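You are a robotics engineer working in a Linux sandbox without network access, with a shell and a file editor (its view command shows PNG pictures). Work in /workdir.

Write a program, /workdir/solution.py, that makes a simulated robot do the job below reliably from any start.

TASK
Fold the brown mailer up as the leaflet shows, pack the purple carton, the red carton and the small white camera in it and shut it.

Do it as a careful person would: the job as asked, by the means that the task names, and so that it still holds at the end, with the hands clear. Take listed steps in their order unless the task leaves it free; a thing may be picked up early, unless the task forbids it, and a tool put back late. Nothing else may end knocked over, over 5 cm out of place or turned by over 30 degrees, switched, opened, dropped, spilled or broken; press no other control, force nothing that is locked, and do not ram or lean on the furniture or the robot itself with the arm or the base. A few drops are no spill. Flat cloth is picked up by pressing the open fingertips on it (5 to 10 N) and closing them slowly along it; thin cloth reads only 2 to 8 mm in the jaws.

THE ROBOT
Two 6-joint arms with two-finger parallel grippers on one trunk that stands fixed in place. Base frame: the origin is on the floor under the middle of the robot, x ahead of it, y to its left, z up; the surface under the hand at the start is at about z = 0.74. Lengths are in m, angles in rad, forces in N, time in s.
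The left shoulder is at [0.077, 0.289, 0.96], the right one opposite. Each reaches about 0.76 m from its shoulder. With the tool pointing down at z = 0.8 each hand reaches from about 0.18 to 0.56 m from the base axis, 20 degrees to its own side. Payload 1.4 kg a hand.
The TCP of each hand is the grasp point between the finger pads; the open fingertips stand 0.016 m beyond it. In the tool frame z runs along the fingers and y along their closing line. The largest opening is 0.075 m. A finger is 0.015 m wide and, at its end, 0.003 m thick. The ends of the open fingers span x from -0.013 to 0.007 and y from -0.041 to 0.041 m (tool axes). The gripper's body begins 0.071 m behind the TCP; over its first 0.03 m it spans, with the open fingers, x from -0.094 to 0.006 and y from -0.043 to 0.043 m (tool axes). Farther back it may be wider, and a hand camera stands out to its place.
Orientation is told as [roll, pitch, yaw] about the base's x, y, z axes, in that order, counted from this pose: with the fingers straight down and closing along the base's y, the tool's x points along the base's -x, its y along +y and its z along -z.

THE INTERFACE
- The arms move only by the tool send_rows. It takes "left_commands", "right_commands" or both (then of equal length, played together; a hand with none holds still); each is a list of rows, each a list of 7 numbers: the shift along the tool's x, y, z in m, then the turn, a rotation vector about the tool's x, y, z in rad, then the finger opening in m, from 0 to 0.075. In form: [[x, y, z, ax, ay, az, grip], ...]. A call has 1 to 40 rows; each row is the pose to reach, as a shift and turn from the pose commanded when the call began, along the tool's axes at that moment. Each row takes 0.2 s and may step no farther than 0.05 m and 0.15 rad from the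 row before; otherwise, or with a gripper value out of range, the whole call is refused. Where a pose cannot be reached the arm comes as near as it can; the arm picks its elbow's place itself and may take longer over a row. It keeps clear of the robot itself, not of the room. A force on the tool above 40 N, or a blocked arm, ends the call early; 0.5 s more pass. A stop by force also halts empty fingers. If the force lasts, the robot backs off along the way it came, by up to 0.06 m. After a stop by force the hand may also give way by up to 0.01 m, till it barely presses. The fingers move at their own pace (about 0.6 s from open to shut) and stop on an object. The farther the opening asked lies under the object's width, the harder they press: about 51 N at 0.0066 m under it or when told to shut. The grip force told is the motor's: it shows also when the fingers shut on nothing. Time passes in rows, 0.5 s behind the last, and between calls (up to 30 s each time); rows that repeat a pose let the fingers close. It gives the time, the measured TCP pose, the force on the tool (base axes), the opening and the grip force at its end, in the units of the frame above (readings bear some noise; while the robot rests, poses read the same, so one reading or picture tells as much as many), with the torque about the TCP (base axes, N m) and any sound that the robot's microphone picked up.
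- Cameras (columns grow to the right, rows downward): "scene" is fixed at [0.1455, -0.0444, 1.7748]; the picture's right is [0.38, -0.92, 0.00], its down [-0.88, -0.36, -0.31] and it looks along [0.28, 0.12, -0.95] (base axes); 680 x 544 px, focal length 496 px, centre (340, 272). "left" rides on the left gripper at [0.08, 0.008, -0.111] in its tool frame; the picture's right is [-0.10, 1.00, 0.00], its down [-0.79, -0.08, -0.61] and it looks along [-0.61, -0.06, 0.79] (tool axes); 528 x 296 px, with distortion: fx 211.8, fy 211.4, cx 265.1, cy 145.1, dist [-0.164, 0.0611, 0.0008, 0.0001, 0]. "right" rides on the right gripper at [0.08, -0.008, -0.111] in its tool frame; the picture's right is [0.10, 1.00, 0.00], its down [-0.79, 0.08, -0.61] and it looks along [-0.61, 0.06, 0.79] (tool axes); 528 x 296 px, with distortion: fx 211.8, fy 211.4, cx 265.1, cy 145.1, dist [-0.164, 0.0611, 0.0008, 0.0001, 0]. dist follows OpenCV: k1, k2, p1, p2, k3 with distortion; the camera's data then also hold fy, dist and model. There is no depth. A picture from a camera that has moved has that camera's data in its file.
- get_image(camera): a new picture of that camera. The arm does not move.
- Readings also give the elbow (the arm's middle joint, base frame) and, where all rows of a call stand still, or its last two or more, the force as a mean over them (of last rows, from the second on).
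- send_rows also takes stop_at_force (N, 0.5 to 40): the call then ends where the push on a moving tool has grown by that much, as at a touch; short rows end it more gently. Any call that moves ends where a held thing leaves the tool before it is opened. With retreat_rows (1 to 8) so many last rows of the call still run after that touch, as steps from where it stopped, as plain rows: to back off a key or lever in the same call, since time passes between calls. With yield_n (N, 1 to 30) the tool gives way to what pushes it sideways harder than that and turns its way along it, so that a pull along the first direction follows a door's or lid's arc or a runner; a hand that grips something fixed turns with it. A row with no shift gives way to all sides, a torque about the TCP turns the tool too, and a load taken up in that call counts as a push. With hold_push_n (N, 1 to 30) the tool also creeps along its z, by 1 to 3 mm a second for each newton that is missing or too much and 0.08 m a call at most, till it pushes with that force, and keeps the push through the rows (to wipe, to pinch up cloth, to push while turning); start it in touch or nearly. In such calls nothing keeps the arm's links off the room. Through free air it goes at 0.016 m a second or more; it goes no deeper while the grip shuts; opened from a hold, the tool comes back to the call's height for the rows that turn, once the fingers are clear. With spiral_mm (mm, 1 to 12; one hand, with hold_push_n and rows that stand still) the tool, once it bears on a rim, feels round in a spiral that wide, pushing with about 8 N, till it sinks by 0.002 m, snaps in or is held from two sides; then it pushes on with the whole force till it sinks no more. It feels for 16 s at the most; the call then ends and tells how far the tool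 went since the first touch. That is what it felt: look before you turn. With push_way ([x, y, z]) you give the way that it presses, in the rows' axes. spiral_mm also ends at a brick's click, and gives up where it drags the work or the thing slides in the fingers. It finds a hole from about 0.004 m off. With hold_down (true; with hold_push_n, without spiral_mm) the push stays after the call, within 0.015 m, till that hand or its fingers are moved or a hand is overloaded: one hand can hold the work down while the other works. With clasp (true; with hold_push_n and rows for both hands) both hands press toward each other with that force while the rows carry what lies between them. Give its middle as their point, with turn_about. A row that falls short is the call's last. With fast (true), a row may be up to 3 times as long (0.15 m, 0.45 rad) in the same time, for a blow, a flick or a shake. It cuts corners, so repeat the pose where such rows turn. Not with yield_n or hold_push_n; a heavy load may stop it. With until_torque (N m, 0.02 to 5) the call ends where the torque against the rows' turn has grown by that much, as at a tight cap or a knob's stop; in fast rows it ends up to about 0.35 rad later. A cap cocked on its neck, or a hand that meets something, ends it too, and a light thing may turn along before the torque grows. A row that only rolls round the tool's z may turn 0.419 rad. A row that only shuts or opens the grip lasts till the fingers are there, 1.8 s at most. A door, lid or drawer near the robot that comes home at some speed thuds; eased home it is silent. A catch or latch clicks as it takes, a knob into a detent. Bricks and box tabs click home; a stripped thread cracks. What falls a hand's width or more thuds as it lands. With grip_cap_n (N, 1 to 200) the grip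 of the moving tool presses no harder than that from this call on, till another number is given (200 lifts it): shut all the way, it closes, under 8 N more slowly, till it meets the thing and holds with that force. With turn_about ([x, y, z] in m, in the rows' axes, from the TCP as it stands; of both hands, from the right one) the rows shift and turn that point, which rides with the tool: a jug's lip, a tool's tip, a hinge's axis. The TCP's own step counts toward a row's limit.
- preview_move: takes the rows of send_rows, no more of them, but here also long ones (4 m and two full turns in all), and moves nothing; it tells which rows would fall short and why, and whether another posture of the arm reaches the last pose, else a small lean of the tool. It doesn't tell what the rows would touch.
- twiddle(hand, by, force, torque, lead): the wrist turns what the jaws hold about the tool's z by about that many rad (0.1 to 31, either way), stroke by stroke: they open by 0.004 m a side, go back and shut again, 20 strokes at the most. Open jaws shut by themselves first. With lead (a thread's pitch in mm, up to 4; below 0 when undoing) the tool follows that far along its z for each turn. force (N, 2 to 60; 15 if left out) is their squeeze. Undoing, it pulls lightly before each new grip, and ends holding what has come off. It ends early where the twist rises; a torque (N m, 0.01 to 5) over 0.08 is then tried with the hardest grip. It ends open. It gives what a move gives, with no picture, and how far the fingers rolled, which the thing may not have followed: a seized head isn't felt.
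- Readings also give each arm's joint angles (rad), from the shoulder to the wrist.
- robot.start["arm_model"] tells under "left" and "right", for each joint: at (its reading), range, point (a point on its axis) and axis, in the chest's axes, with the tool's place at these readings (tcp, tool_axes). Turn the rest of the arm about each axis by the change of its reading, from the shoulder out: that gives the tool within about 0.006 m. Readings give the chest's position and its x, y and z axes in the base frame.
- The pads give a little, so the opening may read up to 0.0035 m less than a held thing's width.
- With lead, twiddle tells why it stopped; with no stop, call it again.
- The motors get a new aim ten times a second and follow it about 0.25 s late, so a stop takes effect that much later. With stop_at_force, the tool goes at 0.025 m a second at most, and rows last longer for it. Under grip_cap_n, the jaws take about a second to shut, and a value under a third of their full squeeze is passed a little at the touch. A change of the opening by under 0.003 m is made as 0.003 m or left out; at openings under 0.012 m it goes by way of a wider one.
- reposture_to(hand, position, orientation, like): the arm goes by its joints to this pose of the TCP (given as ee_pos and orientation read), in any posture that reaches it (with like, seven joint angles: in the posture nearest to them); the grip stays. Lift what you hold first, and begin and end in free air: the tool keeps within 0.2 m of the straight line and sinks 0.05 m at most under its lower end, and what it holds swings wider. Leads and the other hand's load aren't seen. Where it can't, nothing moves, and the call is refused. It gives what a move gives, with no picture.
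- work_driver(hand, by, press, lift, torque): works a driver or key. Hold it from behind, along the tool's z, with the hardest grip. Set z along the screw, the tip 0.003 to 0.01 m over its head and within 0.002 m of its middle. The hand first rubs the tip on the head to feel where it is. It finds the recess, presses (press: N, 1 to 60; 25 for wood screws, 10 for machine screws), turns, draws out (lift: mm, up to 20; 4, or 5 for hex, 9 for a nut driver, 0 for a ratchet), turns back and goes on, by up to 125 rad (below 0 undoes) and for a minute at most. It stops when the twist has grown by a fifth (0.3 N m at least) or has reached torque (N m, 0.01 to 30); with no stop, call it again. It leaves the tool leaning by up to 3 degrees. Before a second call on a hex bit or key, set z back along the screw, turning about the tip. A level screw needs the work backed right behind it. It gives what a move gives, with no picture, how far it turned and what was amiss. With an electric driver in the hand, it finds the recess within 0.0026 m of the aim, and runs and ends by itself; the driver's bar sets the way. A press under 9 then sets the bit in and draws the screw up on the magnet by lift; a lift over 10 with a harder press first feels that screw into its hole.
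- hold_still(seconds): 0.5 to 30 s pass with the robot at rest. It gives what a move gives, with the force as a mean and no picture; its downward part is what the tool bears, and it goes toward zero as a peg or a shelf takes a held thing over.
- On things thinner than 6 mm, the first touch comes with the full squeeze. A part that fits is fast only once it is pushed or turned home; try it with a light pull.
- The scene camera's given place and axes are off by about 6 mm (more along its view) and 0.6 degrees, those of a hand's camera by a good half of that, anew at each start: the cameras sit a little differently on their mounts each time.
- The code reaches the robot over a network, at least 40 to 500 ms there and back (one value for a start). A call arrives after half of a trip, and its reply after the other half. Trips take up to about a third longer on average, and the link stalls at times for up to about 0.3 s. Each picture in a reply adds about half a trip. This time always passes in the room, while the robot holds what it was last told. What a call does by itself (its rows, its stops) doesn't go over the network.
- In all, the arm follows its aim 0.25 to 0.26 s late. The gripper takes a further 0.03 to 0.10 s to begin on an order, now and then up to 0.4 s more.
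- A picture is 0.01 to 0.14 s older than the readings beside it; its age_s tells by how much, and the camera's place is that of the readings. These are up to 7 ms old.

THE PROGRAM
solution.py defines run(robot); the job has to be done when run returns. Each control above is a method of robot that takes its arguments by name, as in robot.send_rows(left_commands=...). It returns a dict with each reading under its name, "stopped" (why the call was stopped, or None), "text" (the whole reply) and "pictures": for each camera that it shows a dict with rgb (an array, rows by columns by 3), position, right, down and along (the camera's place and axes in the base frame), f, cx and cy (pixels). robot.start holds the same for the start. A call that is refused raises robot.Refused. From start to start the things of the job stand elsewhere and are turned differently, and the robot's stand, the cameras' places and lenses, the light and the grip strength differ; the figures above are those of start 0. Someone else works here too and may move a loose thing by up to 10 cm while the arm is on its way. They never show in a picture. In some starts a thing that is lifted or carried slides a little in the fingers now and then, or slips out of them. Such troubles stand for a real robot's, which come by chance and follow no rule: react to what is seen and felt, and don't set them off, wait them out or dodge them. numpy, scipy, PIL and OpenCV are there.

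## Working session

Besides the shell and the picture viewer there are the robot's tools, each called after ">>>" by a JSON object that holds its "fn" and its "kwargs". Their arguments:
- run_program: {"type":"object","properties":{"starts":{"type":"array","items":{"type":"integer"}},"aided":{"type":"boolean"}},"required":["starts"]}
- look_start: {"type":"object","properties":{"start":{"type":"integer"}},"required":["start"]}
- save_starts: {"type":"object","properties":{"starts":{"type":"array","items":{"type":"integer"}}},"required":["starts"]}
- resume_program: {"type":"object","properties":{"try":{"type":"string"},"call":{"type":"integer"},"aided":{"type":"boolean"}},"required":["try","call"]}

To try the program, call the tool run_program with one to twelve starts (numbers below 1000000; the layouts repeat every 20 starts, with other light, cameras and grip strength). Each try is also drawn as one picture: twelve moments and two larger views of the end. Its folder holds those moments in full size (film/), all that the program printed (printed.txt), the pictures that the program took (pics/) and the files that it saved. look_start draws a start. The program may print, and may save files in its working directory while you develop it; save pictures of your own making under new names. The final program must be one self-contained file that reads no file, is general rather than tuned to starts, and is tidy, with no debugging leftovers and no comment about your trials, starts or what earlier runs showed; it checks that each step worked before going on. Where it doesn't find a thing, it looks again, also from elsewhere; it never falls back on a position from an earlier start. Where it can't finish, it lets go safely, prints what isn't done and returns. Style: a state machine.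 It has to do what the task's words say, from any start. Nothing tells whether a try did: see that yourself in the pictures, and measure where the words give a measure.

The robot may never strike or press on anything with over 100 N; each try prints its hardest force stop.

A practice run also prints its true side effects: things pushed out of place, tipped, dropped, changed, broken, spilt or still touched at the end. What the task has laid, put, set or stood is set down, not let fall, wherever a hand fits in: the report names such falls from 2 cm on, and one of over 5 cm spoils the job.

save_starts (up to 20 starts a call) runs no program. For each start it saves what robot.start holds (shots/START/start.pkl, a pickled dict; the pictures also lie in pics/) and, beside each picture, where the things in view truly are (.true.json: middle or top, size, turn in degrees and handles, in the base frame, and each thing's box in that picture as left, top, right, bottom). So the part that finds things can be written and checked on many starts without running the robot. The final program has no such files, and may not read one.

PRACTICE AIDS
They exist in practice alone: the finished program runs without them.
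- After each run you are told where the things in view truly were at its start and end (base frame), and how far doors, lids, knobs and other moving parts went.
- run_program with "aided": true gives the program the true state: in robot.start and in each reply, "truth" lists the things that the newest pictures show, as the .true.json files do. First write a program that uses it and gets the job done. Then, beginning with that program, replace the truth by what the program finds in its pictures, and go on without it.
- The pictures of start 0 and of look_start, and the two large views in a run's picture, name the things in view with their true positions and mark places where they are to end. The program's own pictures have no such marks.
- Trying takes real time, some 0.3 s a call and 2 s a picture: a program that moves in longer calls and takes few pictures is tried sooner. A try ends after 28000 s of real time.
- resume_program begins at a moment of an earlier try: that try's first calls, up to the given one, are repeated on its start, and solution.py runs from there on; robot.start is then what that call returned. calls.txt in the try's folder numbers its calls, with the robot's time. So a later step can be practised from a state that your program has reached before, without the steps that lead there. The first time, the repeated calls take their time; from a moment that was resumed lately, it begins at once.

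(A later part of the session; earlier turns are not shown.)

```bash
cd /workdir && wc -l src/*.py && cat src/g_pack.py
```

```text
  115 src/a_base.py
  210 src/b_arms.py
   57 src/c_model.py
  255 src/d_calib.py
  137 src/d_fit.py
   62 src/d_things.py
  135 src/e_cell.py
  379 src/f_steps.py
  179 src/g_pack.py
  103 src/h_lid.py
  380 src/i_job.py
 2012 total


# ---------------------------------------------------------------- packing

SOFT = 9        # N of grip for the things
PITCH = 32      # the fingers' tilt while they hold a thing, which keeps the hand clear of the lid


BESIDE = Way((-30, 185, 118), (PITCH, 0, 0), 72)
SEEK = [Way((50, 185, 150), (25, 0, 0), 72), Way((20, 205, 150), (22, 0, -25), 72), BESIDE, Way((-50, 170, 150), (5, 10, 0), 72)]
ROUTE = [(-50, 175, 114), (-50, 14, 112), (2, 16, 102), (7, 20, 66), (7, 32, 52)]       # into the mailer, between its wings
HULL = np.array([(88, 0, -121, 24), (-20, 0, -70, 62), (-80, 0, -70, 56), (-44, 0, -170, 40), (-44, 0, -240, 48)]) * MM    # balls


def slanted(pitch, yaw):
    """The tool's angles with the jaws turned by yaw and the fingers pitched about their closing line."""
    return pitch * np.cos(yaw * DEG), -pitch * np.sin(yaw * DEG), yaw


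class Packer(Folder):
    held = None     # the grasp in which the working hand carries a thing

    def glance(self, hand, thing, near=None):
        """Look for a thing from where the hand is, near a place or else anywhere outside the mailer. Returns its pose and match."""
        xs, ys = np.arange(0.2, 0.76, 0.004), self.box[1, 3] + hand.sign * np.arange(-0.04, 0.42, 0.004)
        points = grid(xs, ys)
        allowed = (np.abs(carry(inverse(self.box), points)[..., :2]) > (0.07, 0.11)).any(axis=-1)
        if near is not None:
            allowed &= np.linalg.norm(points - near[:3, 3], axis=-1) < 0.04
        return search_thing(self.arms.look(hand.side), thing, xs, ys, allowed)

    def find(self, hand, thing):
        """The pose of a thing, from one clear view of it or from two that agree; None if it is not to be seen."""
        doubtful = []
        for way in SEEK:
            self.go({hand: [way]})
            place, match = self.glance(hand, thing)
            if match > 0.5:
                if match > 0.75 or any(apart(place, other) < 25 for other in doubtful):
                    return place
                doubtful.append(place)
        return None

    def still_there(self, hand, thing, place):
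        """A closer look: the pose of a thing if it lies still near the given place, else None."""
        for _ in range(3):
            before, (place, match) = place, self.glance(hand, thing, place)
            if match < 0.5 or apart(before, place) > 40:
                return None
            if apart(before, place) < 8:
                return place
        return None

    def footprint(self, hand, thing, place):
        """Points round the foot of a thing, on the mailer and told for the left side, in mm."""
        square = [(a, b) for a, b in product(np.linspace(-0.5, 0.5, 9), repeat=2) if max(abs(a), abs(b)) == 0.5]
        return carry(inverse(self.box) @ place, np.pad(square, ((0, 0), (0, 1))) * thing.size * MM) / MM * (1, hand.sign, 1)

    def has_room(self, hand, target, opening):
        """Whether the hand reaches a pose clear of the mailer, with its camera and open fingers over the lane that the blank took up."""
        balls = carry(target, HULL[:, :3])
        u, v, _ = carry(inverse(self.box), balls).T
        beside = np.hypot(np.maximum(np.abs(u) - 0.07, 0), np.maximum(np.abs(v) - 0.1, 0)) > HULL[:, 3]
        low = [(balls[0], 0.25, 0.115)]
        for way in (1, -1):
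            low += [(carry(target, (0, way * opening / 2, 0)), 0.236 if opening else 1, 0.09), (carry(target, (0, way * 0.043, -0.071)), 0.255, 0.1)]
        in_lane = all(hand.sign * (point[1] - self.lane) < edge or point[2] > TABLE + height for point, edge, height in low)
        return beside.all() and in_lane and hand.reaches(target)

    def fits(self, hand, ways, frame):
        return all(self.has_room(hand, *way.within(frame, hand.sign)[:2]) for way in ways)

    def choose_grasp(self, hand, thing, place):
        """The best grasp for which there is room, if there is one, and whether it suits packing."""
        options = product((0, 8, -8, 16, -16), (PITCH, PITCH + 6))
        for skew, pitch in sorted(options, key=lambda o: abs(o[0]) / 8 + (o[1] - PITCH) / 7):
            grasp = Way((0, 0, 2 + thing.size[2] / 4), slanted(pitch, skew), thing.size[1] + 22)
            if self.fits(hand, (grasp, grasp.back(65), grasp.back(90).up(30)), place):
                return grasp, abs(skew) <= 8
        return None, False

    def stage(self, hand):
        """Where beside the mailer a thing is laid for a better grasp."""
        return 60, max(170, 186 + hand.sign * (self.lane - self.box[1, 3]) / MM)

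    def on_mailer(self, hand, place):
        return carry(inverse(self.box), place[:3, 3])[:2] / MM * (1, hand.sign)

    def drag(self, hand, thing, place, goal):
        """Draw a thing sideways and then lengthways to a goal beside the mailer, with the closed fingers on its top."""
        u, v = self.on_mailer(hand, place)
        options = product((0, 20, -20, 35, -35, 50, -50), (PITCH, 42, 52, 22), (0, thing.size[0] / 4))
        for yaw, pitch, short in sorted(options, key=lambda o: abs(o[0]) / 20 + abs(o[1] - PITCH) / 8 + o[2] / 6):
            top = Way((u - short, v, thing.size[2] + 1), slanted(pitch, yaw))
            if self.fits(hand, (top, top.back(50).up(40)), self.box):
                break
        else:
            raise Trouble(f"the {thing.name} is out of reach")
        self.go({hand: [top.back(50).up(60), top.back(40).up(10)]}, grip_cap_n=200)
        now = self.still_there(hand, thing, place)
        if now is not None and np.linalg.norm(gap(place, now)[:2]) < 0.012:
            route = [top] + [Way((along - short, goal[1], top.tip[2]), slanted(pitch, 0)) for along in (u, goal[0])]
            route[1:] = [way if self.fits(hand, [way], self.box) else way._replace(angles=top.angles) for way in route[1:]]
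            self.go({hand: [top.up(8), top, top._replace(push=-5 * UP)]}, 0.05)
            for start, end in zip(route, route[1:]):
                pull = np.subtract(end.tip, start.tip)
                push = 2.3 * pull / max(np.linalg.norm(pull), 10) - 5 * UP
                self.go({hand: [start._replace(push=push), end._replace(push=push)]}, 0.08)
            top = route[-1]
            self.go({hand: [top._replace(push=-5 * UP), top]}, 0.06)
        self.go({hand: [top.back(30).up(60)]})

    def take(self, hand, thing):
        """Pick a thing up, with a second look from just above it. Returns whether it is now held in a grasp that suits packing."""
        before = self.find(hand, thing)
        if before is None:
            raise Trouble(f"the {thing.name} is not to be seen")
        grasp, _ = self.choose_grasp(hand, thing, before)
        if not grasp:
            self.drag(hand, thing, before, self.stage(hand))
            return False
        above = grasp.back(90).up(30)
        self.go({hand: [above, grasp.back(65)]}, frame=before)
        place = self.still_there(hand, thing, before)
        grasp, suits = (None, False) if place is None or apart(before, place) > 40 else self.choose_grasp(hand, thing, place)
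        if not grasp:
            self.go({hand: [above]}, frame=before)
            return False
        self.go({hand: [grasp.back(40), grasp]}, 0.07, place)
        held = grasp._replace(opening=30)
        self.go({hand: [held]}, 0.06, place, grip_cap_n=SOFT, rest=4)
        if not self.holds(hand, thing):
            self.go({hand: [grasp, grasp, grasp.back(90).up(30)]}, 0.12, place)
            return False
        self.held = held
        self.go({hand: [held.up(12)] + suits * [held.back(90).up(30)]}, 0.12, place, carrying=True)
        if not suits:
            self.lay_beside(hand)
        return suits

    @staticmethod
    def holds(hand, thing):
        return -5 < hand.width / MM - thing.size[1] < 14

    def set_down(self, hand, spot, opening):
        self.go({hand: [spot, spot._replace(push=-3 * UP)]}, 0.04)
        self.held, free = None, spot._replace(opening=opening)
        self.go({hand: [spot, free, free]}, 0.06)
        return free

    def lay_beside(self, hand):
        """Set the held thing down where it can be grasped well."""
        spot = self.held._replace(tip=np.add(self.held.tip, (*self.stage(hand), 0)))
        self.go({hand: [spot.up(12)]}, 0.12, carrying=True)
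        self.go({hand: [self.set_down(hand, spot, 72).back(30).up(90)]})

    def put_in(self, hand, thing):
        """Carry the held thing into the mailer and set it down."""
        spot = self.held._replace(tip=(*ROUTE[-1][:2], self.held.tip[2] + thing.floor), angles=(np.hypot(*self.held.angles[:2]), 0, 0))
        self.go({hand: [spot._replace(tip=tip) for tip in ROUTE]}, 0.15, carrying=True)
        free = self.set_down(hand, spot, thing.size[1] + 8)
        self.go({hand: [free._replace(tip=tip) for tip in ROUTE[::-1]]}, 0.15)

    def put_back(self, hand, thing):
        """Take a thing that is still in the fingers out of the mailer's way and lay it down."""
        if self.held and self.holds(hand, thing):
            self.back_off(hand, self.held.opening * MM)
            self.go({hand: [self.held._replace(tip=ROUTE[0])]}, 0.15, carrying=True)
            self.lay_beside(hand)
        self.held = None

    def lies_inside(self, hand, thing):
        """Whether a thing's colour covers enough of the part of the mailer's inside that shows from the front."""
        self.go({hand: [FROM_FRONT]})
        view = self.arms.look(hand.side)
        self.go({hand: [LOOK]})
        ground = grid(np.arange(0.34, 0.6, 0.01), self.box[1, 3] + np.arange(-0.26, 0.26, 0.01))
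        inside = carry(self.box, np.array(list(product(range(0, 52, 2), range(-80, 81, 2), [thing.floor + thing.size[2]]))) * MM)
        return sample(likeness(view, thing, ground), view.project(inside)).sum() > 300
```

```bash
cd /workdir && cat src/e_cell.py
```

```text
# ---------------------------------------------------------------- the work place

def tool_axes(sign, ahead, inward, yaw, pitch=0):
    """Fingers turned by yaw about the vertical, tilted to point ahead and inward, then pitched on; mirrored if sign is -1."""
    return rot([0, -pitch * DEG, 0]) @ rot(np.array([-sign * inward, -ahead, 0]) * DEG) @ rot_z(sign * yaw * DEG) @ DOWN


class Way(NamedTuple):
    """A way point, told for the left side in mm, degrees and N."""

    tip: Sequence                   # the middle between the fingertips, or the end of one finger's pad
    angles: Sequence                # ahead, inward, yaw and, if given, pitch
    opening: float = 0
    finger: int = 0                 # 1 or -1: which finger the tip is
    push: Sequence = (0, 0, 0)
    grip: float = None              # the opening asked for, where the jaws are to squeeze
    twist: Sequence = (0, 0, 0)     # torque about the tip, in N mm

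    def up(self, height):
        return self._replace(tip=np.add(self.tip, (0, 0, height)))

    def back(self, length):
        return self._replace(tip=self.tip - tool_axes(1, *self.angles)[:, 2] * length)

    def within(self, frame, sign):
        """Tool pose, opening and wrench in the base frame."""
        axes = tool_axes(sign, *self.angles)
        lever = axes @ [0, sign * self.finger * self.opening / 2, 16] * MM
        point, force, twist = np.array([self.tip, self.push, self.twist], float) * [1, sign, 1]
        wrench = np.array([force, np.cross(lever, force) + sign * twist * MM]) @ frame[:3, :3].T
        return frame @ pose(point * MM - lever, axes), (self.opening if self.grip is None else self.grip) * MM, wrench.ravel()


class Pin(NamedTuple):
    """How a hand holds the mailer."""

    hand: Hand
    way: Way
    frame: np.ndarray


ROOM = on_table(0, 0, 0)
LOOK = Way((-55, 150, 135), (4, 12, 0), 75)
FROM_SIDE, FROM_ABOVE, FROM_FRONT = Way((-15, 150, 125), (0, 25, -80), 75), Way((0, 170, 135), (10, 15, 0), 75), Way((-70, 10, 190), (36, 0, 0))
OVERVIEWS = [Way((330, 130, 200), (0, 0, 0), 75), Way((400, 150, 200), (15, 5, 0), 75), Way((300, 220, 200), (0, 10, -30), 75)]
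SURVEY = [Way(tip, angles, 75) for tip, angles in [
    ((-20, 130, 150), (0, 0, 0)), ((40, 130, 65), (0, 20, -70)), ((40, 120, 75), (0, 42, -70)),
    ((0, 130, 70), (11, 4, 40)), ((-40, 110, 90), (13, 15, -20))]] + [LOOK]


class Cell:
    """The robot, the mailer and what is known of them."""

    def __init__(self, robot):
        self.arms = Arms(robot)
        self.left, self.right = self.arms.hands["left"], self.arms.hands["right"]
        self.both = (self.left, self.right)
        self.worker = self.left     # the hand that works while the other holds the mailer
        self.pinned = None
        self.box = None             # the pose of the mailer's bottom
        self.lane = None            # y of the middle of the free strip of table that it lies on
        self.angles = {}            # of its creases, in degrees

    def other(self, hand):
        return self.right if hand is self.left else self.left

    def sight(self):
        """Each hand's sighting of the flat blank, if it has one: its view, the camera's place over the blank and how sure that is."""
        sightings = []
        for hand in self.both:
            view = self.arms.look(hand.side)
            place, spread, count = fit_to_blank(view, self.box) if self.box is not None else (None, None, 0)
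            if count < 150:
                anew = fit_to_blank(view, search_blank(view)[0])
                place, spread, count = anew if anew[2] > 1.1 * count else (place, spread, count)
            if count > 90:
                sightings.append((view, place, spread))
        return sightings

    def see(self, hand, *panels, also=()):
        """Bring the mailer's pose and the angles of these panels up to date. Returns how far, in mm, it had moved."""
        before, pictures = self.box, []
        for number, way in enumerate([LOOK, *also, FROM_ABOVE, FROM_SIDE]):
            self.go({hand: [way]})
            pictures.append(Evidence(self.arms.look(hand.side)))
            box, angles, quality = fit_mailer(pictures, self.box, self.angles, panels, 12)
            if quality < 0.19 or apart(box, self.box) > 20:
                box, angles, quality = max((box, angles, quality), fit_mailer(pictures, self.box, self.angles, panels, 108), key=lambda fit: fit[2])
            if quality > 0.15:
                if number >= len(also):
                    break
                self.box = box
        else:
            raise Trouble("the mailer cannot be made out")
        moved = apart(before, box)
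        self.box, self.angles = before @ nudge(gap(before, box) * np.clip(moved / 6, 0.5, 1)), angles
        if number:
            self.go({hand: [LOOK]})
        return moved

    def go(self, ways, speed=0.2, frame=None, **options):
        """Move hands along way points, each told for the hand's own side; by default they lie in the mailer's frame."""
        frame = self.box if frame is None else frame
        frames = frame if isinstance(frame, dict) else dict.fromkeys(ways, frame)
        paths = {hand: [Way(*point).within(frames[hand], hand.sign) for point in points] for hand, points in ways.items()}
        self.arms.move(paths, speed, **options)

    def settle(self, hand, way, frame=None):
        self.arms.settle(hand, way.within(self.box if frame is None else frame, hand.sign))

    def pinch(self, hand, way, force, frame=None):
        """Shut the jaws at a way point with this force, and wait till they stand still."""
        for _ in range(4):
            before = hand.width
            self.go({hand: [way]}, 0.06, frame, grip_cap_n=force, rest=1)
            if hand.width < 0.004 or before - hand.width < 0.001:
                break

    def reaches(self, hand, way):
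        return hand.reaches(way.within(self.box, hand.sign)[0])

    def back_off(self, hand, opening=None):
        """Draw a hand out of wherever it is, backwards if it can. Unless an opening is given, the jaws let go first."""
        self.arms.anchor(hand)
        here = hand.pose
        opening = min(hand.width + 0.016, 0.075) if opening is None else opening
        rise = max(TABLE + 0.125 - here[2, 3], 0.02)
        for upward in (0, 1, 4):
            way = unit(upward * UP - here[:3, 2])
            clear = pose(way * rise / max(way[2], 0.5)) @ here
            if hand.reaches(clear):
                break
        self.arms.move({hand: [(target, opening, np.zeros(6)) for target in (here, here, clear)]}, 0.1)
```

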